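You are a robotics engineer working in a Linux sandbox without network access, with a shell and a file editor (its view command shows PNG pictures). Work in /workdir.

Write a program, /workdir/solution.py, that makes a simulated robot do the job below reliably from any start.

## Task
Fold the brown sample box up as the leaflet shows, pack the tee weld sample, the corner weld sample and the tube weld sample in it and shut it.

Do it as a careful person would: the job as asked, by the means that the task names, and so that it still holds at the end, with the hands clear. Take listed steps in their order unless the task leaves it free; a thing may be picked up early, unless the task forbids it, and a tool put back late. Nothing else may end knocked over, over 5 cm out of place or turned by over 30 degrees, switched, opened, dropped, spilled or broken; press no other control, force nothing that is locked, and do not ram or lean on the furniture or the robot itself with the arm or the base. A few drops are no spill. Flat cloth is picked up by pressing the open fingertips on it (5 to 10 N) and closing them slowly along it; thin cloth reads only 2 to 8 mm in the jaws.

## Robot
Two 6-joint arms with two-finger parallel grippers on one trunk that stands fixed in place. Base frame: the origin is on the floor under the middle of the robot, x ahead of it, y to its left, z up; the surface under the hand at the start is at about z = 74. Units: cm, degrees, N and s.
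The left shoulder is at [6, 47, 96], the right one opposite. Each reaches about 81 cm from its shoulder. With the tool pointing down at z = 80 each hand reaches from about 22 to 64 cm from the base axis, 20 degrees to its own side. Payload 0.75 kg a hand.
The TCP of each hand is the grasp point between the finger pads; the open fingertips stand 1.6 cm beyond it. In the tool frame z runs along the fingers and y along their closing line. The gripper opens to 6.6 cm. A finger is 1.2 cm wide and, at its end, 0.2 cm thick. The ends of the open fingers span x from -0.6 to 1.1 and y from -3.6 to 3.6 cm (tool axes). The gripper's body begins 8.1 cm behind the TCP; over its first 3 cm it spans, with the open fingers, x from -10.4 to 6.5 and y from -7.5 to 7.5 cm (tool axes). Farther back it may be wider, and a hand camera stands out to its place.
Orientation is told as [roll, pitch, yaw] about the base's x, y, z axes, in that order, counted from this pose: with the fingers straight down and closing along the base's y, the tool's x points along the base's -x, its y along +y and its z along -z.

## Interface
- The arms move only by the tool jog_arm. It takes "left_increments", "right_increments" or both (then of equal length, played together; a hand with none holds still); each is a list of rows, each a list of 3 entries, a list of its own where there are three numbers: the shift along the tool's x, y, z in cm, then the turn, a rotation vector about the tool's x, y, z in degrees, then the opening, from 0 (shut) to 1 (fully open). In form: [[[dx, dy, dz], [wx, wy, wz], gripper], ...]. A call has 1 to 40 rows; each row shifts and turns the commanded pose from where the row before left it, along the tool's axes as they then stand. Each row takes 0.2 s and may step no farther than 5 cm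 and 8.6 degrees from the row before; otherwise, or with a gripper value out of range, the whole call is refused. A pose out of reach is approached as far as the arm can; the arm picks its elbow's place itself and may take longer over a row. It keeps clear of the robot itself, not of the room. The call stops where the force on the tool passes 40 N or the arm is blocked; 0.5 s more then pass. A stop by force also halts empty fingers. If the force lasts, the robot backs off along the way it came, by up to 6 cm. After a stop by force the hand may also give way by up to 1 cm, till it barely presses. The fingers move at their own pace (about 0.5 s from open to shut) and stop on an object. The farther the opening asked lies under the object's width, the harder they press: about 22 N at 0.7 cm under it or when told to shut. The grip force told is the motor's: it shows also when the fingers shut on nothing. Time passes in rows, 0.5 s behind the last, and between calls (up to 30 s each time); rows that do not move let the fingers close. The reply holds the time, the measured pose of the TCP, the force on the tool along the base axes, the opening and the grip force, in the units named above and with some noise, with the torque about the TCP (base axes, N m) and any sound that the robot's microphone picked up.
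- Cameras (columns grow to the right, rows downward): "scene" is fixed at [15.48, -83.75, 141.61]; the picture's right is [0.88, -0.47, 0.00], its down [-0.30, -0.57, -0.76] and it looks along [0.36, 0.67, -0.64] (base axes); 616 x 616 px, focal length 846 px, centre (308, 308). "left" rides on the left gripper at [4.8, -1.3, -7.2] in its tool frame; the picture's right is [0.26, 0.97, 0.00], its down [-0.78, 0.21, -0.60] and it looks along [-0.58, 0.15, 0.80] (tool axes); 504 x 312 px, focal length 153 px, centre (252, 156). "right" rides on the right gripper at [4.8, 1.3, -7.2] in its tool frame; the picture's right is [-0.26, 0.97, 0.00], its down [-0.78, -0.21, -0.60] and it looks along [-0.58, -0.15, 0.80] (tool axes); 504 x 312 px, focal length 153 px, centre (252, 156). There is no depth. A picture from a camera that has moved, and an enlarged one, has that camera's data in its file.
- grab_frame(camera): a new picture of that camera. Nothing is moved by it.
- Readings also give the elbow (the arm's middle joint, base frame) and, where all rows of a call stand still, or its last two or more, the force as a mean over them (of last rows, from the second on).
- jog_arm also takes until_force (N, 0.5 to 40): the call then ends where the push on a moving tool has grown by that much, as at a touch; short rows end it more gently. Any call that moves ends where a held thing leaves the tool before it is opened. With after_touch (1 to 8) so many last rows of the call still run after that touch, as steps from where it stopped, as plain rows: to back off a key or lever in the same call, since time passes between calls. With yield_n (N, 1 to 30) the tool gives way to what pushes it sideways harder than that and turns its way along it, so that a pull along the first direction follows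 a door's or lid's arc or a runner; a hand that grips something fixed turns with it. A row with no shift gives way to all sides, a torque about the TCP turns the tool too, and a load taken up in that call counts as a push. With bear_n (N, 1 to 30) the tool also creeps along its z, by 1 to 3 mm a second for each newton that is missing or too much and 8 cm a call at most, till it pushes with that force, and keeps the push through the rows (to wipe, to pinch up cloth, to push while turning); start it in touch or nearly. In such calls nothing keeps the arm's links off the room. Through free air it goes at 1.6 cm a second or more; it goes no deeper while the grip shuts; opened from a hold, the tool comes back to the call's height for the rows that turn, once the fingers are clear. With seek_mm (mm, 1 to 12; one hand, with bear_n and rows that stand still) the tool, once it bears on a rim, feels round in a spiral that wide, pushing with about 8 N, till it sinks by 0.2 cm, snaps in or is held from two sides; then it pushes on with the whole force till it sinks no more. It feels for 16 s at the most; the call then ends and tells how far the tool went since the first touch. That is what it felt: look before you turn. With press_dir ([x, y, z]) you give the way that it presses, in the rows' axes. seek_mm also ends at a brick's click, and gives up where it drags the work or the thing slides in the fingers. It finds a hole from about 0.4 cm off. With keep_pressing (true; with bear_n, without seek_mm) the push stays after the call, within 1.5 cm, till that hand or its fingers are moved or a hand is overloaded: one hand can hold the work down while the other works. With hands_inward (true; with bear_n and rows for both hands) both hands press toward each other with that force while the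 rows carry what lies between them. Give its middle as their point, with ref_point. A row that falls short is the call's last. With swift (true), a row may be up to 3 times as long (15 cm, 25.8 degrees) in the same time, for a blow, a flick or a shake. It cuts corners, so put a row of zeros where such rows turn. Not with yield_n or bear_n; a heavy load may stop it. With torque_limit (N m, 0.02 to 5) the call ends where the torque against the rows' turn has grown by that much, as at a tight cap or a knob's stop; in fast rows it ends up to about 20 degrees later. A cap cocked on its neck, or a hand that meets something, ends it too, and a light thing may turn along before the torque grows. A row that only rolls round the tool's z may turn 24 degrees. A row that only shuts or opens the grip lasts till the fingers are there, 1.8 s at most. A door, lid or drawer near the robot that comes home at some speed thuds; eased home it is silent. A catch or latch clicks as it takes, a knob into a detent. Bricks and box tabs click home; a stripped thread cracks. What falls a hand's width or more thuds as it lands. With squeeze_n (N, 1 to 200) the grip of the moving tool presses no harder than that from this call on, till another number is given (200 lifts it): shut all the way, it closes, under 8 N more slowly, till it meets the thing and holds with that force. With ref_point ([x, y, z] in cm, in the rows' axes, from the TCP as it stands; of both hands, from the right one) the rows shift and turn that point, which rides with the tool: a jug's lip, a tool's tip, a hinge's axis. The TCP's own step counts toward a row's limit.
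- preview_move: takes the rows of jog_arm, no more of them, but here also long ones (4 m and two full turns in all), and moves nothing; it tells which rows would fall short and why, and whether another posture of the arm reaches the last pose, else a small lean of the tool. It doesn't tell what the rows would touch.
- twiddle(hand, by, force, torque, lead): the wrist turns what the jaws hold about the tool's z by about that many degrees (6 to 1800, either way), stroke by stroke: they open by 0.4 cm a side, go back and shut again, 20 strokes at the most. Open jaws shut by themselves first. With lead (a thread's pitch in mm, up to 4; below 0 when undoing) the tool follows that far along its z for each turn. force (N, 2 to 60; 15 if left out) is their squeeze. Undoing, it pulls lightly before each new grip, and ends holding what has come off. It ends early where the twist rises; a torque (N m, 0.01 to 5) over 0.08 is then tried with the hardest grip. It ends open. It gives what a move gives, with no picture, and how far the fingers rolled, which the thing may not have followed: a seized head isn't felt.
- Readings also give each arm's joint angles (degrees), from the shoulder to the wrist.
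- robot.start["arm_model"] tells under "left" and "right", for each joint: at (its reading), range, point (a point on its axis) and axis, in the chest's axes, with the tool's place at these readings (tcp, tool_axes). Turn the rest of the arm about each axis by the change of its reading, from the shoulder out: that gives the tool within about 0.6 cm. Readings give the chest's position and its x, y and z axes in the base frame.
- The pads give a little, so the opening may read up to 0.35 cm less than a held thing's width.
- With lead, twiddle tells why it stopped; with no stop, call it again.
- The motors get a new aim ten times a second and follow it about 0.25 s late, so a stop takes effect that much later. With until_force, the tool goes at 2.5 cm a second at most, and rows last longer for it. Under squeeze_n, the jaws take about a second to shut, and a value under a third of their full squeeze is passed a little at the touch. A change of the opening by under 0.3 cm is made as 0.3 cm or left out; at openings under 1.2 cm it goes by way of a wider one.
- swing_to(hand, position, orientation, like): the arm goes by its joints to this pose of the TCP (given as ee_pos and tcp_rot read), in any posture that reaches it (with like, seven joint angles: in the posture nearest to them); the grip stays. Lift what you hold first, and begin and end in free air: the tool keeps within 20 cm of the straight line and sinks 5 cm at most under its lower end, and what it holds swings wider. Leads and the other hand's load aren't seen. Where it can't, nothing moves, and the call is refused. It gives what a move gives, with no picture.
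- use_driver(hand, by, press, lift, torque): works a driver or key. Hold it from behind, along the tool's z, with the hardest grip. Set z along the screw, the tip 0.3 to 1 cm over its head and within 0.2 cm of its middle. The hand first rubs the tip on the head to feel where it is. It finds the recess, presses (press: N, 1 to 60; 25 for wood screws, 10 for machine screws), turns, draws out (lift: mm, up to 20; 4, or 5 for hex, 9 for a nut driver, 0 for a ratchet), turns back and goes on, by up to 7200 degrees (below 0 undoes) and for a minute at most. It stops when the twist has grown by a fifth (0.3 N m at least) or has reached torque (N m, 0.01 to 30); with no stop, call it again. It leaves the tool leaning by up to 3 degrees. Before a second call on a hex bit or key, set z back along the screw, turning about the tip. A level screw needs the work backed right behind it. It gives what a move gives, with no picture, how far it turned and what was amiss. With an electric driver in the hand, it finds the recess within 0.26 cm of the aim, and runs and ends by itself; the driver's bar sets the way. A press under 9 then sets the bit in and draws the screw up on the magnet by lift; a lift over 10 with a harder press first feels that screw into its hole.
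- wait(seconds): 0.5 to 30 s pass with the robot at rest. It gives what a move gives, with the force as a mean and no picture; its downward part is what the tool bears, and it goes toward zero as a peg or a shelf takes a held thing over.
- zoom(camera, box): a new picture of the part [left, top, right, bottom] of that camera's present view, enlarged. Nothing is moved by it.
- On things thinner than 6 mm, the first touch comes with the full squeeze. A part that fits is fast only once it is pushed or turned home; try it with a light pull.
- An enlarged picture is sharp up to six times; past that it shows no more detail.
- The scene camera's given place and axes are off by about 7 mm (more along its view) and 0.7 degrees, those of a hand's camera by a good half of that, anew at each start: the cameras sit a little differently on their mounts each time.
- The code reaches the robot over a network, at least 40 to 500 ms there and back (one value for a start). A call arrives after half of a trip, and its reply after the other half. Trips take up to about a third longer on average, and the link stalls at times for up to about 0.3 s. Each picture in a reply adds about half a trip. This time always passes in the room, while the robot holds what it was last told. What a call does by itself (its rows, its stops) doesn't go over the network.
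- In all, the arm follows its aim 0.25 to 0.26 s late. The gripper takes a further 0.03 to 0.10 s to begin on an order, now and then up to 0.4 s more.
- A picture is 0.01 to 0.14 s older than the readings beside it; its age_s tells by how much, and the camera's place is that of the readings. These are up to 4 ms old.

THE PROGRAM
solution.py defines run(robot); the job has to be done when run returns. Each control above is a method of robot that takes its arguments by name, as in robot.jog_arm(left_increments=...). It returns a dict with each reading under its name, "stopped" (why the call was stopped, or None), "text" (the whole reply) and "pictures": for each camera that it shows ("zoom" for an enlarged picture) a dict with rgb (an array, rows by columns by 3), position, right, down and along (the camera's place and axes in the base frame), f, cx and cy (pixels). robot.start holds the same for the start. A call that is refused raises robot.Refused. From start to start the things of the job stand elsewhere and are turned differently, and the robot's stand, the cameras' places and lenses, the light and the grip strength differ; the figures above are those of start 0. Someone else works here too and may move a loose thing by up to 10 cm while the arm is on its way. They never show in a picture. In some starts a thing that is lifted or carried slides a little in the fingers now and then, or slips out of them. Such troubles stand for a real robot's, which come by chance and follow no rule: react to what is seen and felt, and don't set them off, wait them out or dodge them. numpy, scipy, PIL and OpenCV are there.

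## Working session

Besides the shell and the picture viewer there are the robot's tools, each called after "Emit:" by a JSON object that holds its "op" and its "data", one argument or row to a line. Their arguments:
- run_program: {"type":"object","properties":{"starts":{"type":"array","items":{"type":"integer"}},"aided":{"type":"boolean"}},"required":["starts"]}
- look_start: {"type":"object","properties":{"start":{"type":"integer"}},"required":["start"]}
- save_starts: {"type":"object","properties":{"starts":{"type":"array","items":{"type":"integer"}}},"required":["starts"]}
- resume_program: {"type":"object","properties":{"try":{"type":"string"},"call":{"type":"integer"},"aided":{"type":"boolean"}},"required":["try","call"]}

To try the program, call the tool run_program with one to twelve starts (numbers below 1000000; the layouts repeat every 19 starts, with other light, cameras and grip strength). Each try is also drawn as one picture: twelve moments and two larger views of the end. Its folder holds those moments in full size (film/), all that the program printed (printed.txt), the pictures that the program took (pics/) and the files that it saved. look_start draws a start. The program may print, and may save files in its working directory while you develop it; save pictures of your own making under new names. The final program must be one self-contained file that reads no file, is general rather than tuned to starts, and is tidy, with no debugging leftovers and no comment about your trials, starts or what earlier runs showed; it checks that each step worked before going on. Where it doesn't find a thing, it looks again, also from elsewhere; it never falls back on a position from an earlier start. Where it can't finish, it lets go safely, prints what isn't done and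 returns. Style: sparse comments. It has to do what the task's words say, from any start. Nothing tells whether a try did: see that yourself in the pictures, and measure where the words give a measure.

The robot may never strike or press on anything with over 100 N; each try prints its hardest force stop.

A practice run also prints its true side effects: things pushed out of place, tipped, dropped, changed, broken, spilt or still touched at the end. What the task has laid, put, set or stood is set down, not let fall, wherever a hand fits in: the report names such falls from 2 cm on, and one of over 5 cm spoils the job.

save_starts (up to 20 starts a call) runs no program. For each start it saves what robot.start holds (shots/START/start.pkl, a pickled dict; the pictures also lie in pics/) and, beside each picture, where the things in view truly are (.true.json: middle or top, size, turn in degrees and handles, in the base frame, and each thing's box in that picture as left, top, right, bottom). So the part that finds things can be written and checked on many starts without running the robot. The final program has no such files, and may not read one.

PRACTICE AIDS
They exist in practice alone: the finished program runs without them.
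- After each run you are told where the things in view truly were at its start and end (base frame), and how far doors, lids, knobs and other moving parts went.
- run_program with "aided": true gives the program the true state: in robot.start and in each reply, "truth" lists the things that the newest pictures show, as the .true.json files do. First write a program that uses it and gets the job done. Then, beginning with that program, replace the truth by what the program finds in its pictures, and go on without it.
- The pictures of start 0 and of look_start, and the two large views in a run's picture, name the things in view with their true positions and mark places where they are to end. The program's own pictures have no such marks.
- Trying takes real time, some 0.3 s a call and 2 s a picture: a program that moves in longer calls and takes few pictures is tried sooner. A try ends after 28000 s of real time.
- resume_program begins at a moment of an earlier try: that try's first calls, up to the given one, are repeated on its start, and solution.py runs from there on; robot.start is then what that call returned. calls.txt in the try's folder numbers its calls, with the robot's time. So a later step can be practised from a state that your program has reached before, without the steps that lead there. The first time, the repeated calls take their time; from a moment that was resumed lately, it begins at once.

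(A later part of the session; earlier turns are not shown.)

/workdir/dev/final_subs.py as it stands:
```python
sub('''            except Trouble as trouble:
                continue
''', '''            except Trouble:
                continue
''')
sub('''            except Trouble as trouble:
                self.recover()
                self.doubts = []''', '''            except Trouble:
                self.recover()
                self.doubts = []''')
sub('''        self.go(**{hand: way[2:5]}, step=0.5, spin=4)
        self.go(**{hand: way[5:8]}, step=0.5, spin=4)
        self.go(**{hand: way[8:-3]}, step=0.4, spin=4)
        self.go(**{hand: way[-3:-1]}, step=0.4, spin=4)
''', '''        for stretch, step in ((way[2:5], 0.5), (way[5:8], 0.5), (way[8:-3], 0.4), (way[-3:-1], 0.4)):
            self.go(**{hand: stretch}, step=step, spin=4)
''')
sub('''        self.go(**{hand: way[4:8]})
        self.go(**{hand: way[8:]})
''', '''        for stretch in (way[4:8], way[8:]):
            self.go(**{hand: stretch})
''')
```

```bash
cd /workdir && for r in runs/114_*; do echo "== $r"; grep -E "JOLT|transfer|gap|TROUBLE|survey|spotted" $r/log.txt | cut -c1-170 | sed -E 's/([0-9]\.[0-9])[0-9]+/\1/g' | awk '{ if ($1=="gap") printf "%s ", $2; else print }' ; done
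```

```text
== runs/114_start249
JOLT found [ 4.  -2.7 -1.5]
survey 8 0.0
  spotted #21 t=26 tube [ 64.9 -14.8  28. ] err[  0.  -1. 180.] tee [24.4  7.5 24. ] err[ 0.4 -0.1  0. ] corner [35.8 26.1 72. ] err[ 0.7 -0.4 -2. ]
CHECKPOINT survey #21 t=26 real 96
transfer tee ('left', ((((-24.7), (9.9), (44.7)), []), 0, (-52, 0)))
  spotted #25 t=64 tee [24.4  7.4 24. ] err[ 0.4 -0.2  0. ]
0.2 0.2 0.2 0.2   spotted #34 t=80 corner [ 22.3  -2.4 314. ] err[-12.8 -28.9 240. ]
  spotted #39 t=84 tee [25.1 14.7 24. ] err[ 0.5 -0.3 -1. ] corner [35.7 26.2 72. ] err[ 0.6 -0.3 -2. ]
transfer tube ('right', ((((21.3), (-12.6), (48.7)), []), 225, (-52, 0)))
  spotted #43 t=93 tube [ 65.  -14.7  26. ] err[  0.1  -0.9 178. ]
2.3 2.3 2.3 2.3   spotted #52 t=108 tube [ 60.2 -22.5  24. ] err[ -0.1  -0.6 173. ]
JOLT cleared [-6.6  1.6  5.2]
TROUBLE bring the box within reach the blank has moved
survey 8 0.0
JOLT folding the sides and ears [ 5.6 -1.4  3.7]
TROUBLE fold a side up the blank has moved
== runs/114_start250
JOLT found [-2.4 -6.2 -0.7]
survey 6 0.0
  spotted #21 t=26 tube [55.1 -0.5 22. ] err[ 0.   1.2 92. ] corner [26.9 33.9 74. ] err[-1.1  0.3  1. ]
CHECKPOINT survey #21 t=26 real 94
  spotted #26 t=60 tee [21.6 23.1  2. ] err[-0.7  0.3  3. ] corner [26.9 33.9 74. ] err[-1.1  0.3  1. ] tube [55.1 -0.6 22. ] err[ 0.   1.1 92. ]
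transfer tube ('right', ((((30.0), (0.7), (76.2)), []), 180, (-52, 0)))
  spotted #30 t=68 tube [55.4 -0.7 22. ] err[ 0.3  1.  92. ]
2.3 2.3 2.3 2.3   spotted #39 t=82
  spotted #44 t=87 tube [ 54.7 -16.8  22. ] err[ 0.5  1.2 92. ]
JOLT cleared [-9.9  0.6 -1.3]
TROUBLE bring the box within reach the blank has moved
survey 8 0.0
JOLT folding the sides and ears [ 3.8  8.6 -3.5]
TROUBLE fold a side up the blank has moved
== runs/114_start251
JOLT found [ 3.6 -4.7 -5.5]
survey 5 0.0
survey 8 0.0
  spotted #43 t=54 tee [31.5 31.1 62. ] err[ 0.2  0.1 -1. ] corner [ 28.5  18.3 102. ] err[0.1 0.2 1. ] tube [ 48.5 -16.5   6. ] err[ 0.3  0.2 92. ]
CHECKPOINT survey #43 t=54 real 102
transfer corner ('left', ((((26.5), (-22.6), (-55.1)), []), 180, (-52, 0)))
  spotted #47 t=87 corner [ 28.5  18.2 100. ] err[ 0.1  0.1 -1. ] tee [31.5 30.9 62. ] err[ 0.2 -0.1 -1. ]
0.2 0.2 0.2 0.2   spotted #56 t=104
  spotted #61 t=109 corner [ 30.3  39.7 102. ] err[0. 0. 0.] tee [31.3 31.2 64. ] err[0.  0.2 1. ] tube [ 48.6 -16.5   4. ] err[ 0.4  0.2 90. ]
transfer tube ('right', ((((-18.5), (26.1), (-153.1)), []), 180, (-52, 0)))
  spotted #65 t=118 tube [ 48.6 -16.4   6. ] err[ 0.4  0.3 92. ]
2.3 2.3 2.3 2.3   spotted #74 t=134
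  spotted #79 t=139 tube [ 52.6 -22.7   2. ] err[ 0.4  0.2 90. ]
JOLT cleared [-5.6  1.1 -4.6]
TROUBLE bring the box within reach the blank has moved
survey 6 0.0
JOLT folding the sides and ears [-2.9 -3.7 -8.3]
TROUBLE fold a side up the blank has moved
== runs/114_start252
JOLT found [-9.  -3.3 -0.4]
survey 4 0.0
  spotted #21 t=29 tube [ 54.3 -20.8  12. ] err[ 0.3 -0.4 92. ] corner [32.7 22.6 50. ] err[ 0.2 -0.2 -2. ] tee [ 27.   12.6 166. ] err[  0.1  -0.1 180. ]
CHECKPOINT survey #21 t=29 real 86
transfer tube ('right', ((((20.4), (-17.0), (46.9)), []), 180, (-52, 0)))
  spotted #25 t=61 tube [ 54.1 -20.7  12. ] err[ 0.1 -0.3 92. ]
2.3 2.3 2.3 2.3   spotted #34 t=77
  spotted #39 t=83 tube [ 55.3 -20.   12. ] err[ 0.3 -0.4 92. ] corner [32.7 22.7 50. ] err[ 0.2 -0.1 -2. ]
JOLT cleared [ 1.  -8.   1.4]
TROUBLE bring the box within reach the blank has moved
survey 7 0.0
JOLT folding the sides and ears [-2.9 -4.6 -7.1]
TROUBLE fold a side up the blank has moved
== runs/114_start264
JOLT found [ 6.4 -1.2  3.1]
survey 8 0.0
  spotted #21 t=24 tee [35.9 30.9 38. ] err[  0.6  -0.5 180. ] tube [61.1 -8.2 22. ] err[ 0.1 -1.2  0. ] corner [ 29.6  24.9 336. ] err[  0.5  -0.4 359. ]
CHECKPOINT survey #21 t=24 real 85
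transfer tube ('right', ((((26.0), (5.2), (85.7)), []), 225, (-52, 0)))
  spotted #25 t=53 tube [61.  -8.4 24. ] err[ 0.  -1.4  2. ]
2.3 2.3 2.3 2.3   spotted #34 t=66
  spotted #39 t=71 tube [ 57.7 -17.8  20. ] err[-0.1 -1.4  0. ]
JOLT cleared [8.6 5.  6.9]
TROUBLE bring the box within reach the blank has moved
survey 7 0.0
JOLT folding the sides and ears [ 0.3  9.6 -0.7]
TROUBLE fold a side up the blank has moved
== runs/114_start265
JOLT found [6.9 0.7 7.2]
survey 7 0.0
  spotted #21 t=25 tee [32.5 24.4 30. ] err[ -0.4  -0.2 180. ] corner [ 36.4  33.1 322. ] err[ -0.3   0.  360. ] tube [59.2 -7.4 82. ] err[ -0.3  -0.1 -90. ]
CHECKPOINT survey #21 t=25 real 91
transfer tee ('left', ((((-25.5), (7.6), (62.1)), []), 0, (-52, 0)))
  spotted #25 t=56 tee [32.5 24.6 30. ] err[ -0.4  -0.  180. ] corner [ 36.3  32.9 324. ] err[ -0.4  -0.2 362. ]
0.2 0.2 0.2 0.2   spotted #34 t=71
  spotted #39 t=74 tee [27.7 29.7 30. ] err[ -0.4  -0.1 179. ] corner [ 36.3  33.  322. ] err[ -0.4  -0.1 360. ]
transfer tube ('right', ((((25.9), (-13.1), (114.1)), []), 90, (-52, 0)))
  spotted #43 t=85 tube [59.2 -7.4 84. ] err[ -0.3  -0.1 -88. ]
2.3 2.3 2.3 2.3   spotted #52 t=100
  spotted #57 t=104 tube [ 59.9 -14.8  80. ] err[ -0.3  -0.2 -91. ] tee [27.6 29.6 30. ] err[ -0.5  -0.2 179. ] corner [ 36.3  33.  324. ] err[ -0.4  -0.1 362. ]
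JOLT cleared [-8.2  1.5  2.6]
TROUBLE bring the box within reach the blank has moved
survey 8 0.0
JOLT folding the sides and ears [ 5.9  4.3 -2.9]
TROUBLE fold a side up the blank has moved
```

```bash
cd /workdir && python3 dev/final.py && diff solution.py dev/final_v1.py; cp solution.py dev/final_v2.py; md5sum solution.py; grep -nE "open\(|pickle|truth|note\(|snap\(|#" solution.py | head -40
```

```text
never read: {'run', 'paper', '__getitem__', 'brown'}
2057 lines; longest 160
1708d1707
< STEEP_TILTS = [(52, 0), (-52, 0)]
1742c1741
<                     courses, range(0, 360, 45 if name == 'tube' else 180), GRIP_TILTS + STEEP_TILTS * (self.whim > 1))
---
>                     courses, range(0, 360, 45 if name == 'tube' else 180), GRIP_TILTS)
1973d1971
<                 print('Trouble in trying to %s: %s.' % (what, trouble))
f9ed53b6f13dec64d0bf61cb9007855b  solution.py
86:# ---------------------------------------------------------------- arms
309:# ---------------------------------------------------------------- the box
423:# ---------------------------------------------------------------- pictures
772:# ---------------------------------------------------------------- moving about and looking
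982:        if self.anchor:  # the card goes along with the fingertip that holds it down
1186:# ---------------------------------------------------------------- the tray
1392:        else:  # the top is creased already: the outer finger has to hold the wall up, and the inner one stays on the card's face
1430:        if 'click' in self.rig.heard or stood and pinched and self.box.angles['front'] > 78:  # only its tabs can keep the wall upright
1507:# ---------------------------------------------------------------- the lid
1703:# ---------------------------------------------------------------- the samples
1891:# ---------------------------------------------------------------- the whole job
```

Emit:
{"op": "run_program", "data": {
  "starts": [2001,2002,2003,2004,2005,2006,2007,2008,2009,2010,2011,2012]
}}

```text
start 2001: the program ran to its end; ended at 757 s after 470 calls; force stops 0; side effects: none; picture: runs/115_start2001/film.png
truly, at the start (base frame, cm): brown sample box middle [38.4, 4.3, 74.1], turned -46.0 degrees; tee weld sample middle [28.0, 19.1, 75.0], turned 24.0 degrees; brown sample box inside top [38.5, 4.4, 74.3], turned -46.0 degrees; corner weld sample middle [24.0, 27.9, 75.0], turned 164.0 degrees; tube weld sample middle [53.9, -16.9, 75.0], turned 83.0 degrees; brown sample box left lid wing middle [42.2, 21.9, 74.1], turned to 0.0 degrees (shut 90.0, open 0.0); brown sample box right front ear middle [40.5, -9.1, 74.1], turned to -0.0 degrees (shut 90.0, open 0.0); brown sample box left back ear middle [36.2, 17.5, 74.1], turned to 0.0 degrees (shut 90.0, open 0.0); brown sample box inner wall middle [29.7, -4.2, 74.1], turned to 0.0 degrees (shut 90.0, open 0.0); brown sample box wall top middle [31.3, -2.6, 74.1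], turned to -0.0 degrees (shut 90.0, open 0.0); brown sample box front wall middle [32.9, -1.0, 74.1], turned to -0.0 degrees (shut 90.0, open 0.0); brown sample box right side middle [46.1, -3.8, 74.1], turned to 0.0 degrees (shut 90.0, open 0.0); brown sample box left side middle [30.7, 12.3, 74.1], turned to 0.0 degrees (shut 90.0, open 0.0); brown sample box lid middle [49.0, 14.5, 74.1], turned to -0.0 degrees (shut 90.0, open 0.0); brown sample box back wall middle [43.9, 9.5, 74.1], turned to -0.0 degrees (shut 90.0, open 0.0); brown sample box lid flap middle [53.8, 19.1, 74.1], turned to 0.0 degrees (shut 90.0, open 0.0)
truly, at the end (base frame, cm): brown sample box inside top [34.7, -1.9, 74.3], turned -30.0 degrees; brown sample box wall top middle [31.9, -6.7, 78.1], turned to 79.8 degrees (shut 90.0, open 0.0); brown sample box front wall middle [31.8, -7.0, 76.1], turned to 89.3 degrees (shut 90.0, open 0.0); brown sample box inner wall middle [32.1, -6.4, 76.3], turned to 99.0 degrees (shut 90.0, open 0.0); brown sample box right side middle [42.5, -6.7, 76.1], turned to 89.9 degrees (shut 90.0, open 0.0); brown sample box left side middle [26.8, 2.5, 76.1], turned to 91.7 degrees (shut 90.0, open 0.0); brown sample box right lid wing middle [42.3, -5.9, 76.3], turned to 96.4 degrees (shut 90.0, open 0.0); brown sample box lid middle [35.0, -1.5, 77.7], turned to 96.5 degrees (shut 90.0, open 0.0); brown sample box back wall middle [37.6, 2.9, 76.1], turned to 87.1 degrees (shut 90.0, open 0.0)
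truly, parts that move: brown sample box left lid wing turns from 90 (shut) to 0 (open) degrees: 0 at the start, 0 to 170.6 on the way, 96.8 at the end; brown sample box right front ear turns from 90 (shut) to 0 (open) degrees: -0 at the start, -26.5 to 165.6 on the way, 89.5 at the end; brown sample box left back ear turns from 90 (shut) to 0 (open) degrees: 0 at the start, -69.5 to 172 on the way, 99.2 at the end; brown sample box inner wall turns from 90 (shut) to 0 (open) degrees: 0 at the start, 0 to 110.4 on the way, 99 at the end; brown sample box wall top turns from 90 (shut) to 0 (open) degrees: -0 at the start, -0 to 98.5 on the way, 79.8 at the end; brown sample box front wall turns from 90 (shut) to 0 (open) degrees: -0 at the start, -0.5 to 91.6 on the way, 89.3 at the end; brown sample box right side turns from 90 (shut) to 0 (open) degrees: 0 at the start, -0.1 to 145.6 on the way, 89.9 at the end; brown sample box left side turns from 90 (shut) to 0 (open) degrees: 0 at the start, 0 to 158.1 on the way, 91.7 at the end

start 2002: the program ran to its end; ended at 814 s after 498 calls; force stops 0; side effects: none; picture: runs/115_start2002/film.png
truly, at the start (base frame, cm): brown sample box middle [38.4, -0.5, 74.1], turned -80.0 degrees; tee weld sample middle [34.2, 21.3, 75.0], turned 0.0 degrees; brown sample box inside top [38.6, -0.5, 74.3], turned -80.0 degrees; corner weld sample middle [62.2, 21.0, 75.0], turned -143.0 degrees; tube weld sample middle [40.5, -18.0, 75.0], turned -156.0 degrees; brown sample box left side middle [36.4, 10.4, 74.1], turned to 0.0 degrees (shut 90.0, open 0.0); brown sample box left back ear middle [43.8, 11.8, 74.1], turned to 0.0 degrees (shut 90.0, open 0.0); brown sample box left front ear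 middle [28.8, 9.0, 74.1], turned to -0.0 degrees (shut 90.0, open 0.0); brown sample box left lid wing middle [51.3, 12.2, 74.1], turned to 0.0 degrees (shut 90.0, open 0.0); brown sample box right front ear middle [32.8, -12.8, 74.1], turned to -0.0 degrees (shut 90.0, open 0.0); brown sample box back wall middle [45.9, 0.9, 74.1], turned to -0.0 degrees (shut 90.0, open 0.0); brown sample box right side middle [40.5, -11.4, 74.1], turned to 0.0 degrees (shut 90.0, open 0.0); brown sample box front wall middle [30.9, -1.9, 74.1], turned to -0.0 degrees (shut 90.0, open 0.0); brown sample box wall top middle [28.7, -2.3, 74.1], turned to -0.0 degrees (shut 90.0, open 0.0); brown sample box inner wall middle [26.5, -2.7, 74.1], turned to -0.0 degrees (shut 90.0, open 0.0); brown sample box lid middle [52.9, 2.2, 74.1], turned to -0.0 degrees (shut 90.0, open 0.0)
truly, at the end (base frame, cm): brown sample box inside top [34.1, -1.4, 74.3], turned -31.0 degrees; brown sample box wall top middle [31.2, -6.2, 78.1], turned to 79.9 degrees (shut 90.0, open 0.0); brown sample box front wall middle [31.1, -6.4, 76.1], turned to 89.3 degrees (shut 90.0, open 0.0); brown sample box inner wall middle [31.4, -5.8, 76.3], turned to 98.9 degrees (shut 90.0, open 0.0); brown sample box right side middle [41.9, -6.3, 76.1], turned to 89.8 degrees (shut 90.0, open 0.0); brown sample box left side middle [26.2, 3.1, 76.1], turned to 90.7 degrees (shut 90.0, open 0.0); brown sample box lid middle [34.4, -1.0, 77.7], turned to 96.5 degrees (shut 90.0, open 0.0); brown sample box back wall middle [37.0, 3.4, 76.1], turned to 87.1 degrees (shut 90.0, open 0.0)
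truly, parts that move: brown sample box left side turns from 90 (shut) to 0 (open) degrees: 0 at the start, 0 to 157.3 on the way, 90.7 at the end; brown sample box left back ear turns from 90 (shut) to 0 (open) degrees: 0 at the start, -65.6 to 172 on the way, 90.8 at the end; brown sample box left front ear turns from 90 (shut) to 0 (open) degrees: -0 at the start, -65.6 to 166.9 on the way, 89.5 at the end; brown sample box left lid wing turns from 90 (shut) to 0 (open) degrees: 0 at the start, 0 to 171.7 on the way, 97 at the end; brown sample box right front ear turns from 90 (shut) to 0 (open) degrees: -0 at the start, -45.5 to 164.9 on the way, 89.5 at the end; brown sample box back wall turns from 90 (shut) to 0 (open) degrees: -0 at the start, -0.3 to 90.7 on the way, 87.1 at the end; brown sample box right side turns from 90 (shut) to 0 (open) degrees: 0 at the start, 0 to 151 on the way, 89.8 at the end; brown sample box front wall turns from 90 (shut) to 0 (open) degrees: -0 at the start, -0.2 to 91.6 on the way, 89.3 at the end
Trouble in trying to put the tube sample aside: the tube sample is not in the jaws.

start 2003: the program ran to its end; ended at 747 s after 456 calls; force stops 0; side effects: none; picture: runs/115_start2003/film.png
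truly, at the start (base frame, cm): brown sample box middle [36.2, -3.8, 74.1], turned -35.0 degrees; tee weld sample middle [39.6, 24.9, 75.0], turned -35.0 degrees; brown sample box inside top [36.3, -3.6, 74.3], turned -35.0 degrees; corner weld sample middle [23.6, 20.0, 75.0], turned 99.0 degrees; tube weld sample middle [62.7, -17.9, 75.0], turned 59.0 degrees; brown sample box front wall middle [31.7, -10.0, 74.1], turned to -0.0 degrees (shut 90.0, open 0.0); brown sample box wall top middle [30.4, -11.8, 74.1], turned to -0.0 degrees (shut 90.0, open 0.0); brown sample box inner wall middle [29.1, -13.7, 74.1], turned to -0.0 degrees (shut 90.0, open 0.0); brown sample box right front ear middle [40.7, -16.5, 74.1], turned to -0.0 degrees (shut 90.0, open 0.0); brown sample box right side middle [45.2, -10.2, 74.1], turned to 0.0 degrees (shut 90.0, open 0.0); brown sample box left lid wing middle [36.6, 14.3, 74.1], turned to 0.0 degrees (shut 90.0, open 0.0); brown sample box left back ear middle [31.5, 8.8, 74.1], turned to 0.0 degrees (shut 90.0, open 0.0); brown sample box left front ear middle [22.6, -3.6, 74.1], turned to -0.0 degrees (shut 90.0, open 0.0); brown sample box back wall middle [40.6, 2.5, 74.1], turned to -0.0 degrees (shut 90.0, open 0.0); brown sample box left side middle [27.1, 2.7, 74.1], turned to 0.0 degrees (shut 90.0, open 0.0); brown sample box right back ear middle [49.6, -4.0, 74.1], turned to 0.0 degrees (shut 90.0, open 0.0)
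truly, at the end (base frame, cm): brown sample box inside top [35.3, -2.2, 74.3], turned -37.0 degrees; brown sample box wall top middle [32.0, -6.6, 78.1], turned to 79.0 degrees (shut 90.0, open 0.0); brown sample box front wall middle [31.8, -6.9, 76.1], turned to 89.4 degrees (shut 90.0, open 0.0); brown sample box inner wall middle [32.2, -6.3, 76.3], turned to 99.8 degrees (shut 90.0, open 0.0); brown sample box right side middle [42.5, -7.9, 76.1], turned to 89.8 degrees (shut 90.0, open 0.0); brown sample box left side middle [28.0, 3.2, 76.1], turned to 91.8 degrees (shut 90.0, open 0.0); brown sample box lid middle [35.6, -1.8, 77.8], turned to 95.3 degrees (shut 90.0, open 0.0); brown sample box back wall middle [38.7, 2.2, 76.1], turned to 87.4 degrees (shut 90.0, open 0.0); sample box leaflet middle [68.1, 24.0, 87.3], turned -33.0 degrees
truly, parts that move: brown sample box front wall turns from 90 (shut) to 0 (open) degrees: -0 at the start, -0.6 to 91.2 on the way, 89.4 at the end; brown sample box wall top turns from 90 (shut) to 0 (open) degrees: -0 at the start, -0 to 98.7 on the way, 79 at the end; brown sample box inner wall turns from 90 (shut) to 0 (open) degrees: -0 at the start, -0 to 110.5 on the way, 99.8 at the end; brown sample box right front ear turns from 90 (shut) to 0 (open) degrees: -0 at the start, -27.9 to 164.1 on the way, 89.5 at the end; brown sample box right side turns from 90 (shut) to 0 (open) degrees: 0 at the start, 0 to 146.5 on the way, 89.8 at the end; brown sample box left lid wing turns from 90 (shut) to 0 (open) degrees: 0 at the start, 0 to 170.2 on the way, 96.4 at the end; brown sample box left back ear turns from 90 (shut) to 0 (open) degrees: 0 at the start, -70.5 to 172 on the way, 102.2 at the end; brown sample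 box left front ear turns from 90 (shut) to 0 (open) degrees: -0 at the start, -70.5 to 160.7 on the way, 89.5 at the end

start 2004: the program ran to its end; ended at 1282 s after 706 calls; force stops 1, the hardest at 40 N; side effects: none; picture: runs/115_start2004/film.png
truly, at the start (base frame, cm): brown sample box middle [44.8, -20.1, 74.1], turned 95.0 degrees; tee weld sample middle [27.0, -5.0, 75.0], turned 18.0 degrees; brown sample box inside top [44.6, -20.1, 74.3], turned 95.0 degrees; corner weld sample middle [36.0, 11.4, 75.0], turned -135.0 degrees; tube weld sample middle [27.6, -45.2, 75.0], turned -143.0 degrees; brown sample box left lid wing middle [30.7, -31.5, 74.1], turned to 0.0 degrees (shut 90.0, open 0.0); brown sample box left back ear middle [38.2, -31.8, 74.1], turned to 0.0 degrees (shut 90.0, open 0.0); brown sample box left side middle [45.7, -31.2, 74.1], turned to 0.0 degrees (shut 90.0, open 0.0); brown sample box right lid wing middle [29.0, -11.3, 74.1], turned to 0.0 degrees (shut 90.0, open 0.0); brown sample box right back ear middle [36.3, -9.7, 74.1], turned to 0.0 degrees (shut 90.0, open 0.0); brown sample box lid middle [30.1, -21.4, 74.1], turned to -0.0 degrees (shut 90.0, open 0.0); brown sample box back wall middle [37.2, -20.8, 74.1], turned to -0.0 degrees (shut 90.0, open 0.0); brown sample box left front ear middle [53.4, -30.5, 74.1], turned to -0.0 degrees (shut 90.0, open 0.0); brown sample box lid flap middle [23.5, -21.9, 74.1], turned to 0.0 degrees (shut 90.0, open 0.0); brown sample box right side middle [43.9, -9.1, 74.1], turned to 0.0 degrees (shut 90.0, open 0.0); brown sample box right front ear middle [51.6, -8.4, 74.1], turned to -0.0 degrees (shut 90.0, open 0.0)
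truly, at the end (base frame, cm): brown sample box inside top [36.1, -2.9, 74.3], turned -39.0 degrees; brown sample box wall top middle [32.6, -7.2, 78.1], turned to 77.3 degrees (shut 90.0, open 0.0); brown sample box front wall middle [32.4, -7.5, 76.1], turned to 89.4 degrees (shut 90.0, open 0.0); brown sample box inner wall middle [32.9, -6.9, 76.3], turned to 101.4 degrees (shut 90.0, open 0.0); brown sample box right side middle [43.1, -8.7, 76.1], turned to 89.9 degrees (shut 90.0, open 0.0); brown sample box left side middle [28.8, 2.6, 76.1], turned to 91.2 degrees (shut 90.0, open 0.0); brown sample box lid middle [36.4, -2.5, 77.7], turned to 96.4 degrees (shut 90.0, open 0.0); brown sample box back wall middle [39.6, 1.5, 76.1], turned to 87.2 degrees (shut 90.0, open 0.0)
truly, parts that move: brown sample box left lid wing turns from 90 (shut) to 0 (open) degrees: 0 at the start, 0 to 170 on the way, 97.1 at the end; brown sample box left back ear turns from 90 (shut) to 0 (open) degrees: 0 at the start, -37.4 to 172 on the way, 97.4 at the end; brown sample box left side turns from 90 (shut) to 0 (open) degrees: 0 at the start, 0 to 158.2 on the way, 91.2 at the end; brown sample box right lid wing turns from 90 (shut) to 0 (open) degrees: 0 at the start, 0 to 172 on the way, 97.5 at the end; brown sample box right back ear turns from 90 (shut) to 0 (open) degrees: 0 at the start, -28.4 to 172.1 on the way, 91.4 at the end; brown sample box lid turns from 90 (shut) to 0 (open) degrees: -0 at the start, -3.5 to 96.4 on the way, 96.4 at the end; brown sample box back wall turns from 90 (shut) to 0 (open) degrees: -0 at the start, -1.3 to 91 on the way, 87.2 at the end; brown sample box left front ear turns from 90 (shut) to 0 (open) degrees: -0 at the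 start, -70.4 to 161.6 on the way, 89.5 at the end
Trouble in trying to fold a side up: a hand was stopped: out of reach.
Trouble in trying to fold a side up: a hand was stopped: stopped in row 3 (left hand): the force on the tool passed its limit at 40 N (the readings are from after the stop); the commanded pose is now the measured one.
Trouble in trying to fold an ear in: the hands cannot get at the box.

start 2005: the program ran to its end; ended at 780 s after 467 calls; force stops 0; side effects: none; picture: runs/115_start2005/film.png
truly, at the start (base frame, cm): brown sample box middle [40.6, 12.9, 74.1], turned -64.0 degrees; tee weld sample middle [35.9, 34.5, 75.0], turned 124.0 degrees; brown sample box inside top [40.7, 13.0, 74.3], turned -64.0 degrees; corner weld sample middle [24.6, 31.6, 75.0], turned -96.0 degrees; tube weld sample middle [52.8, -5.5, 75.0], turned -95.0 degrees; brown sample box right front ear middle [38.4, -0.5, 74.1], turned to -0.0 degrees (shut 90.0, open 0.0); brown sample box wall top middle [31.6, 8.6, 74.1], turned to -0.0 degrees (shut 90.0, open 0.0); brown sample box inner wall middle [29.6, 7.6, 74.1], turned to 0.0 degrees (shut 90.0, open 0.0); brown sample box front wall middle [33.7, 9.6, 74.1], turned to -0.0 degrees (shut 90.0, open 0.0); brown sample box right side middle [45.4, 2.9, 74.1], turned to 0.0 degrees (shut 90.0, open 0.0); brown sample box left back ear middle [42.5, 26.2, 74.1], turned to 0.0 degrees (shut 90.0, open 0.0); sample box leaflet middle [62.1, 42.7, 87.3], turned -39.0 degrees; brown sample box left lid wing middle [49.7, 28.5, 74.1], turned to 0.0 degrees (shut 90.0, open 0.0); brown sample box left side middle [35.7, 22.9, 74.1], turned to 0.0 degrees (shut 90.0, open 0.0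); brown sample box right back ear middle [52.2, 6.2, 74.1], turned to 0.0 degrees (shut 90.0, open 0.0); brown sample box left front ear middle [28.8, 19.5, 74.1], turned to -0.0 degrees (shut 90.0, open 0.0)
truly, at the end (base frame, cm): brown sample box inside top [35.7, -0.5, 74.3], turned -39.0 degrees; brown sample box left side middle [28.5, 5.0, 76.1], turned to 91.6 degrees (shut 90.0, open 0.0); brown sample box wall top middle [32.2, -4.8, 78.1], turned to 80.0 degrees (shut 90.0, open 0.0); brown sample box front wall middle [32.0, -5.1, 76.1], turned to 89.3 degrees (shut 90.0, open 0.0); brown sample box inner wall middle [32.5, -4.5, 76.3], turned to 98.7 degrees (shut 90.0, open 0.0); brown sample box lid flap middle [32.8, -4.2, 75.9], turned to 82.8 degrees (shut 90.0, open 0.0); brown sample box back wall middle [39.2, 3.9, 76.1], turned to 87.1 degrees (shut 90.0, open 0.0); brown sample box right side middle [42.7, -6.4, 76.1], turned to 89.8 degrees (shut 90.0, open 0.0); brown sample box lid middle [36.0, -0.1, 77.7], turned to 96.5 degrees (shut 90.0, open 0.0); sample box leaflet middle [62.1, 42.7, 87.3], turned -39.0 degrees
truly, parts that move: brown sample box right front ear turns from 90 (shut) to 0 (open) degrees: -0 at the start, -61.4 to 165.6 on the way, 89.5 at the end; brown sample box wall top turns from 90 (shut) to 0 (open) degrees: -0 at the start, -0 to 98.4 on the way, 80 at the end; brown sample box inner wall turns from 90 (shut) to 0 (open) degrees: 0 at the start, 0 to 110.1 on the way, 98.7 at the end; brown sample box front wall turns from 90 (shut) to 0 (open) degrees: -0 at the start, -0.1 to 91.4 on the way, 89.3 at the end; brown sample box right side turns from 90 (shut) to 0 (open) degrees: 0 at the start, 0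 to 155.8 on the way, 89.8 at the end; brown sample box left back ear turns from 90 (shut) to 0 (open) degrees: 0 at the start, -71.6 to 172 on the way, 96.5 at the end; brown sample box left lid wing turns from 90 (shut) to 0 (open) degrees: 0 at the start, 0 to 172 on the way, 97.5 at the end; brown sample box left side turns from 90 (shut) to 0 (open) degrees: 0 at the start, 0 to 158.2 on the way, 91.6 at the end

start 2006: the program ran to its end; ended at 767 s after 463 calls; force stops 0; side effects: none; picture: runs/115_start2006/film.png
truly, at the start (base frame, cm): brown sample box middle [37.9, 10.3, 74.1], turned -56.0 degrees; tee weld sample middle [35.7, 30.4, 75.0], turned 58.0 degrees; brown sample box inside top [38.0, 10.4, 74.3], turned -56.0 degrees; corner weld sample middle [25.5, 32.5, 75.0], turned -79.0 degrees; tube weld sample middle [52.6, -7.6, 75.0], turned 123.0 degrees; brown sample box inner wall middle [27.7, 3.6, 74.1], turned to 0.0 degrees (shut 90.0, open 0.0); brown sample box wall top middle [29.6, 4.8, 74.1], turned to -0.0 degrees (shut 90.0, open 0.0); brown sample box front wall middle [31.5, 6.1, 74.1], turned to -0.0 degrees (shut 90.0, open 0.0); brown sample box right front ear middle [37.6, -3.2, 74.1], turned to -0.0 degrees (shut 90.0, open 0.0); brown sample box left back ear middle [38.0, 23.7, 74.1], turned to 0.0 degrees (shut 90.0, open 0.0); brown sample box left front ear middle [25.3, 15.3, 74.1], turned to -0.0 degrees (shut 90.0, open 0.0); brown sample box left side middle [31.7, 19.6, 74.1], turned to 0.0 degrees (shut 90.0, open 0.0); brown sample box right side middle [44.0, 1.1, 74.1], turned to 0.0 degrees (shut 90.0, open 0.0); brown sample box left lid wing middle [44.7, 27.1, 74.1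], turned to 0.0 degrees (shut 90.0, open 0.0); brown sample box back wall middle [44.2, 14.6, 74.1], turned to -0.0 degrees (shut 90.0, open 0.0); brown sample box right back ear middle [50.3, 5.3, 74.1], turned to 0.0 degrees (shut 90.0, open 0.0)
truly, at the end (base frame, cm): brown sample box inside top [32.8, -1.2, 74.3], turned -38.0 degrees; brown sample box wall top middle [29.4, -5.6, 78.1], turned to 80.6 degrees (shut 90.0, open 0.0); brown sample box front wall middle [29.2, -5.8, 76.1], turned to 89.3 degrees (shut 90.0, open 0.0); brown sample box inner wall middle [29.6, -5.3, 76.2], turned to 98.2 degrees (shut 90.0, open 0.0); brown sample box lid flap middle [29.9, -4.9, 76.1], turned to 84.3 degrees (shut 90.0, open 0.0); brown sample box left side middle [25.5, 4.2, 76.1], turned to 91.6 degrees (shut 90.0, open 0.0); brown sample box right side middle [39.8, -7.0, 76.1], turned to 91.8 degrees (shut 90.0, open 0.0); brown sample box right lid wing middle [39.7, -6.2, 76.4], turned to 97.1 degrees (shut 90.0, open 0.0); brown sample box back wall middle [36.2, 3.2, 76.1], turned to 87.1 degrees (shut 90.0, open 0.0); brown sample box lid middle [33.1, -0.8, 77.8], turned to 95.2 degrees (shut 90.0, open 0.0); sample box leaflet middle [69.9, 34.8, 87.3], turned -38.0 degrees
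truly, parts that move: brown sample box inner wall turns from 90 (shut) to 0 (open) degrees: 0 at the start, 0 to 110.4 on the way, 98.2 at the end; brown sample box wall top turns from 90 (shut) to 0 (open) degrees: -0 at the start, -0 to 98.6 on the way, 80.6 at the end; brown sample box front wall turns from 90 (shut) to 0 (open) degrees: -0 at the start, -0.1 to 91.6 on the way, 89.3 at the end; brown sample box right front ear turns from 90 (shut) to 0 (open) degrees: -0 at the start, -70.7 to 164.2 on the way, 89.5 at the end; brown sample box left back ear turns from 90 (shut) to 0 (open) degrees: 0 at the start, -72.5 to 172 on the way, 99 at the end; brown sample box left front ear turns from 90 (shut) to 0 (open) degrees: -0 at the start, -72.6 to 164.7 on the way, 89.5 at the end; brown sample box left side turns from 90 (shut) to 0 (open) degrees: 0 at the start, 0 to 158.7 on the way, 91.6 at the end; brown sample box right side turns from 90 (shut) to 0 (open) degrees: 0 at the start, 0 to 157.8 on the way, 91.8 at the end

start 2007: the program ran to its end; ended at 812 s after 509 calls; force stops 0; side effects: none; picture: runs/115_start2007/film.png
truly, at the start (base frame, cm): brown sample box middle [46.5, -2.7, 74.1], turned 75.0 degrees; tee weld sample middle [27.7, 23.3, 75.0], turned -3.0 degrees; brown sample box inside top [46.3, -2.7, 74.3], turned 75.0 degrees; corner weld sample middle [43.9, 33.5, 75.0], turned -1.0 degrees; tube weld sample middle [29.0, -13.8, 75.0], turned 9.0 degrees; brown sample box left lid wing middle [29.4, -8.6, 74.1], turned to 0.0 degrees (shut 90.0, open 0.0); brown sample box lid middle [32.2, 1.1, 74.1], turned to -0.0 degrees (shut 90.0, open 0.0); brown sample box lid flap middle [25.8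, 2.8, 74.1], turned to 0.0 degrees (shut 90.0, open 0.0); brown sample box left back ear middle [36.3, -11.5, 74.1], turned to 0.0 degrees (shut 90.0, open 0.0); brown sample box back wall middle [39.1, -0.7, 74.1], turned to -0.0 degrees (shut 90.0, open 0.0); brown sample box right lid wing middle [34.6, 10.9, 74.1], turned to 0.0 degrees (shut 90.0, open 0.0); brown sample box right back ear middle [42.0, 10.0, 74.1], turned to 0.0 degrees (shut 90.0, open 0.0); brown sample box left side middle [43.6, -13.4, 74.1], turned to 0.0 degrees (shut 90.0, open 0.0); brown sample box right side middle [49.3, 8.1, 74.1], turned to 0.0 degrees (shut 90.0, open 0.0); brown sample box left front ear middle [51.1, -15.4, 74.1], turned to -0.0 degrees (shut 90.0, open 0.0); brown sample box front wall middle [53.8, -4.6, 74.1], turned to -0.0 degrees (shut 90.0, open 0.0)
truly, at the end (base frame, cm): brown sample box inside top [35.5, -3.3, 74.3], turned -38.0 degrees; brown sample box wall top middle [32.1, -7.7, 78.1], turned to 79.4 degrees (shut 90.0, open 0.0); brown sample box front wall middle [31.9, -7.9, 76.1], turned to 89.3 degrees (shut 90.0, open 0.0); brown sample box inner wall middle [32.3, -7.4, 76.3], turned to 99.4 degrees (shut 90.0, open 0.0); brown sample box right side middle [42.6, -9.1, 76.1], turned to 91.8 degrees (shut 90.0, open 0.0); brown sample box lid middle [35.9, -2.9, 77.7], turned to 96.6 degrees (shut 90.0, open 0.0); brown sample box left side middle [28.2, 2.2, 76.1], turned to 90.1 degrees (shut 90.0, open 0.0); brown sample box back wall middle [39.0, 1.0, 76.1], turned to 87.1 degrees (shut 90.0, open 0.0)
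truly, parts that move: brown sample box left lid wing turns from 90 (shut) to 0 (open) degrees: 0 at the start, 0 to 172 on the way, 97 at the end; brown sample box lid turns from 90 (shut) to 0 (open) degrees: -0 at the start, -2.8 to 96.6 on the way, 96.6 at the end; brown sample box lid flap turns from 90 (shut) to 0 (open) degrees: 0 at the start, 0 to 114.7 on the way, 82.8 at the end; brown sample box left back ear turns from 90 (shut) to 0 (open) degrees: 0 at the start, -66.4 to 172 on the way, 96.9 at the end; brown sample box back wall turns from 90 (shut) to 0 (open) degrees: -0 at the start, -0.4 to 90.9 on the way, 87.1 at the end; brown sample box right lid wing turns from 90 (shut) to 0 (open) degrees: 0 at the start, 0 to 171.7 on the way, 97.5 at the end; brown sample box right back ear turns from 90 (shut) to 0 (open) degrees: 0 at the start, -66.9 to 172 on the way, 96.7 at the end; brown sample box left side turns from 90 (shut) to 0 (open) degrees: 0 at the start, 0 to 156.4 on the way, 90.1 at the end

start 2008: the program ran to its end; ended at 1103 s after 566 calls; force stops 0; side effects: none; picture: runs/115_start2008/film.png
truly, at the start (base frame, cm): brown sample box middle [37.6, -10.2, 74.1], turned -102.0 degrees; tee weld sample middle [37.4, 15.7, 75.0], turned -55.0 degrees; brown sample box inside top [37.8, -10.3, 74.3], turned -102.0 degrees; corner weld sample middle [51.5, 9.7, 75.0], turned 161.0 degrees; tube weld sample middle [38.7, -29.1, 75.0], turned -5.0 degrees; brown sample box right side middle [35.2, -21.1, 74.1], turned to 0.0 degrees (shut 90.0, open 0.0); brown sample box right back ear middle [42.6, -22.7, 74.1], turned to 0.0 degrees (shut 90.0, open 0.0); brown sample box right front ear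 middle [27.7, -19.4, 74.1], turned to -0.0 degrees (shut 90.0, open 0.0); brown sample box back wall middle [45.1, -11.9, 74.1], turned to -0.0 degrees (shut 90.0, open 0.0); brown sample box front wall middle [30.2, -8.6, 74.1], turned to -0.0 degrees (shut 90.0, open 0.0); brown sample box right lid wing middle [50.1, -23.3, 74.1], turned to 0.0 degrees (shut 90.0, open 0.0); brown sample box wall top middle [27.9, -8.1, 74.1], turned to -0.0 degrees (shut 90.0, open 0.0); brown sample box inner wall middle [25.7, -7.7, 74.1], turned to -0.0 degrees (shut 90.0, open 0.0); brown sample box lid middle [52.0, -13.4, 74.1], turned to -0.0 degrees (shut 90.0, open 0.0); brown sample box left side middle [40.0, 0.6, 74.1], turned to 0.0 degrees (shut 90.0, open 0.0); brown sample box left back ear middle [47.3, -1.0, 74.1], turned to 0.0 degrees (shut 90.0, open 0.0)
truly, at the end (base frame, cm): brown sample box inside top [32.6, 1.6, 74.3], turned -35.0 degrees; brown sample box left side middle [25.1, 6.7, 76.1], turned to 91.5 degrees (shut 90.0, open 0.0); brown sample box back wall middle [35.8, 6.2, 76.1], turned to 87.1 degrees (shut 90.0, open 0.0); brown sample box wall top middle [29.4, -2.9, 78.1], turned to 79.7 degrees (shut 90.0, open 0.0); brown sample box front wall middle [29.2, -3.2, 76.1], turned to 89.3 degrees (shut 90.0, open 0.0); brown sample box lid middle [32.9, 2.0, 77.8], turned to 95.4 degrees (shut 90.0, open 0.0); brown sample box inner wall middle [29.6, -2.6, 76.3], turned to 99.1 degrees (shut 90.0, open 0.0); brown sample box right side middle [40.0, -3.8, 76.1], turned to 89.8 degrees (shut 90.0, open 0.0)
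truly, parts that move: brown sample box right side turns from 90 (shut) to 0 (open) degrees: 0 at the start, 0 to 150.6 on the way, 89.8 at the end; brown sample box right back ear turns from 90 (shut) to 0 (open) degrees: 0 at the start, -45.8 to 172 on the way, 90.8 at the end; brown sample box right front ear turns from 90 (shut) to 0 (open) degrees: -0 at the start, -45.8 to 165.2 on the way, 89.5 at the end; brown sample box back wall turns from 90 (shut) to 0 (open) degrees: -0 at the start, -1.6 to 91.2 on the way, 87.1 at the end; brown sample box front wall turns from 90 (shut) to 0 (open) degrees: -0 at the start, -0.2 to 91.5 on the way, 89.3 at the end; brown sample box right lid wing turns from 90 (shut) to 0 (open) degrees: 0 at the start, 0 to 171.2 on the way, 98 at the end; brown sample box wall top turns from 90 (shut) to 0 (open) degrees: -0 at the start, -0 to 97.7 on the way, 79.7 at the end; brown sample box inner wall turns from 90 (shut) to 0 (open) degrees: -0 at the start, -0 to 110 on the way, 99.1 at the end
Trouble in trying to pack the tee sample: a hand was stopped: stopped in row 8 (left hand): the held thing left the tool; the commanded pose is now the measured one.

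start 2009: the program ran to its end; ended at 1047 s after 547 calls; force stops 1, the hardest at 40 N; side effects: none; picture: runs/115_start2009/film.png
truly, at the start (base frame, cm): brown sample box middle [39.4, -1.7, 74.1], turned 58.0 degrees; tee weld sample middle [52.8, 22.2, 75.0], turned 81.0 degrees; brown sample box inside top [39.3, -1.6, 74.3], turned 58.0 degrees; corner weld sample middle [34.3, 20.8, 75.0], turned 90.0 degrees; tube weld sample middle [44.7, -22.8, 75.0], turned 49.0 degrees; brown sample box left side middle [33.6, -11.2, 74.1], turned to 0.0 degrees (shut 90.0, open 0.0); brown sample box left back ear middle [27.2, -7.2, 74.1], turned to 0.0 degrees (shut 90.0, open 0.0); brown sample box left front ear middle [40.2, -15.2, 74.1], turned to 0.0 degrees (shut 90.0, open 0.0); brown sample box right lid wing middle [32.0, 14.7, 74.1], turned to 0.0 degrees (shut 90.0, open 0.0); brown sample box right back ear middle [38.8, 11.7, 74.1], turned to 0.0 degrees (shut 90.0, open 0.0); brown sample box back wall middle [32.9, 2.3, 74.1], turned to -0.0 degrees (shut 90.0, open 0.0); brown sample box front wall middle [45.9, -5.7, 74.1], turned to -0.0 degrees (shut 90.0, open 0.0); brown sample box left lid wing middle [21.4, -2.5, 74.1], turned to 0.0 degrees (shut 90.0, open 0.0); brown sample box wall top middle [47.9, -6.9, 74.1], turned to -0.0 degrees (shut 90.0, open 0.0); brown sample box inner wall middle [49.8, -8.1, 74.1], turned to -0.0 degrees (shut 90.0, open 0.0); brown sample box right side middle [45.3, 7.7, 74.1], turned to 0.0 degrees (shut 90.0, open 0.0)
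truly, at the end (base frame, cm): brown sample box inside top [34.8, -3.2, 74.3], turned -35.0 degrees; brown sample box wall top middle [31.7, -7.7, 78.1], turned to 80.2 degrees (shut 90.0, open 0.0); brown sample box front wall middle [31.5, -8.0, 76.1], turned to 89.3 degrees (shut 90.0, open 0.0); brown sample box inner wall middle [31.9, -7.4, 76.3], turned to 98.6 degrees (shut 90.0, open 0.0); brown sample box right side middle [42.2, -8.6, 76.1], turned to 89.7 degrees (shut 90.0, open 0.0); brown sample box lid middle [35.2, -2.8, 77.8], turned to 95.7 degrees (shut 90.0, open 0.0); brown sample box left side middle [27.3, 1.9, 76.1], turned to 91.7 degrees (shut 90.0, open 0.0); brown sample box back wall middle [38.1, 1.4, 76.1], turned to 87.1 degrees (shut 90.0, open 0.0)
truly, parts that move: brown sample box left side turns from 90 (shut) to 0 (open) degrees: 0 at the start, 0 to 157.5 on the way, 91.7 at the end; brown sample box left back ear turns from 90 (shut) to 0 (open) degrees: 0 at the start, -69.7 to 172 on the way, 100.6 at the end; brown sample box left front ear turns from 90 (shut) to 0 (open) degrees: 0 at the start, -69.7 to 165.9 on the way, 89.5 at the end; brown sample box right lid wing turns from 90 (shut) to 0 (open) degrees: 0 at the start, 0 to 170.2 on the way, 97.4 at the end; brown sample box right back ear turns from 90 (shut) to 0 (open) degrees: 0 at the start, -60 to 172 on the way, 100.7 at the end; brown sample box back wall turns from 90 (shut) to 0 (open) degrees: -0 at the start, -1 to 91.2 on the way, 87.1 at the end; brown sample box front wall turns from 90 (shut) to 0 (open) degrees: -0 at the start, -0.2 to 91.5 on the way, 89.3 at the end; brown sample box left lid wing turns from 90 (shut) to 0 (open) degrees: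 0 at the start, 0 to 171.2 on the way, 97.7 at the end
Trouble in trying to fold a side up: a hand was stopped: stopped in row 5 (right hand): the force on the tool passed its limit at 40 N (the readings are from after the stop); the commanded pose is now the measured one.
Trouble in trying to pack the tee sample: the tee sample is not in the jaws.

start 2010: the program ran to its end; ended at 913 s after 519 calls; force stops 1, the hardest at 40 N; side effects: none; picture: runs/115_start2010/film.png
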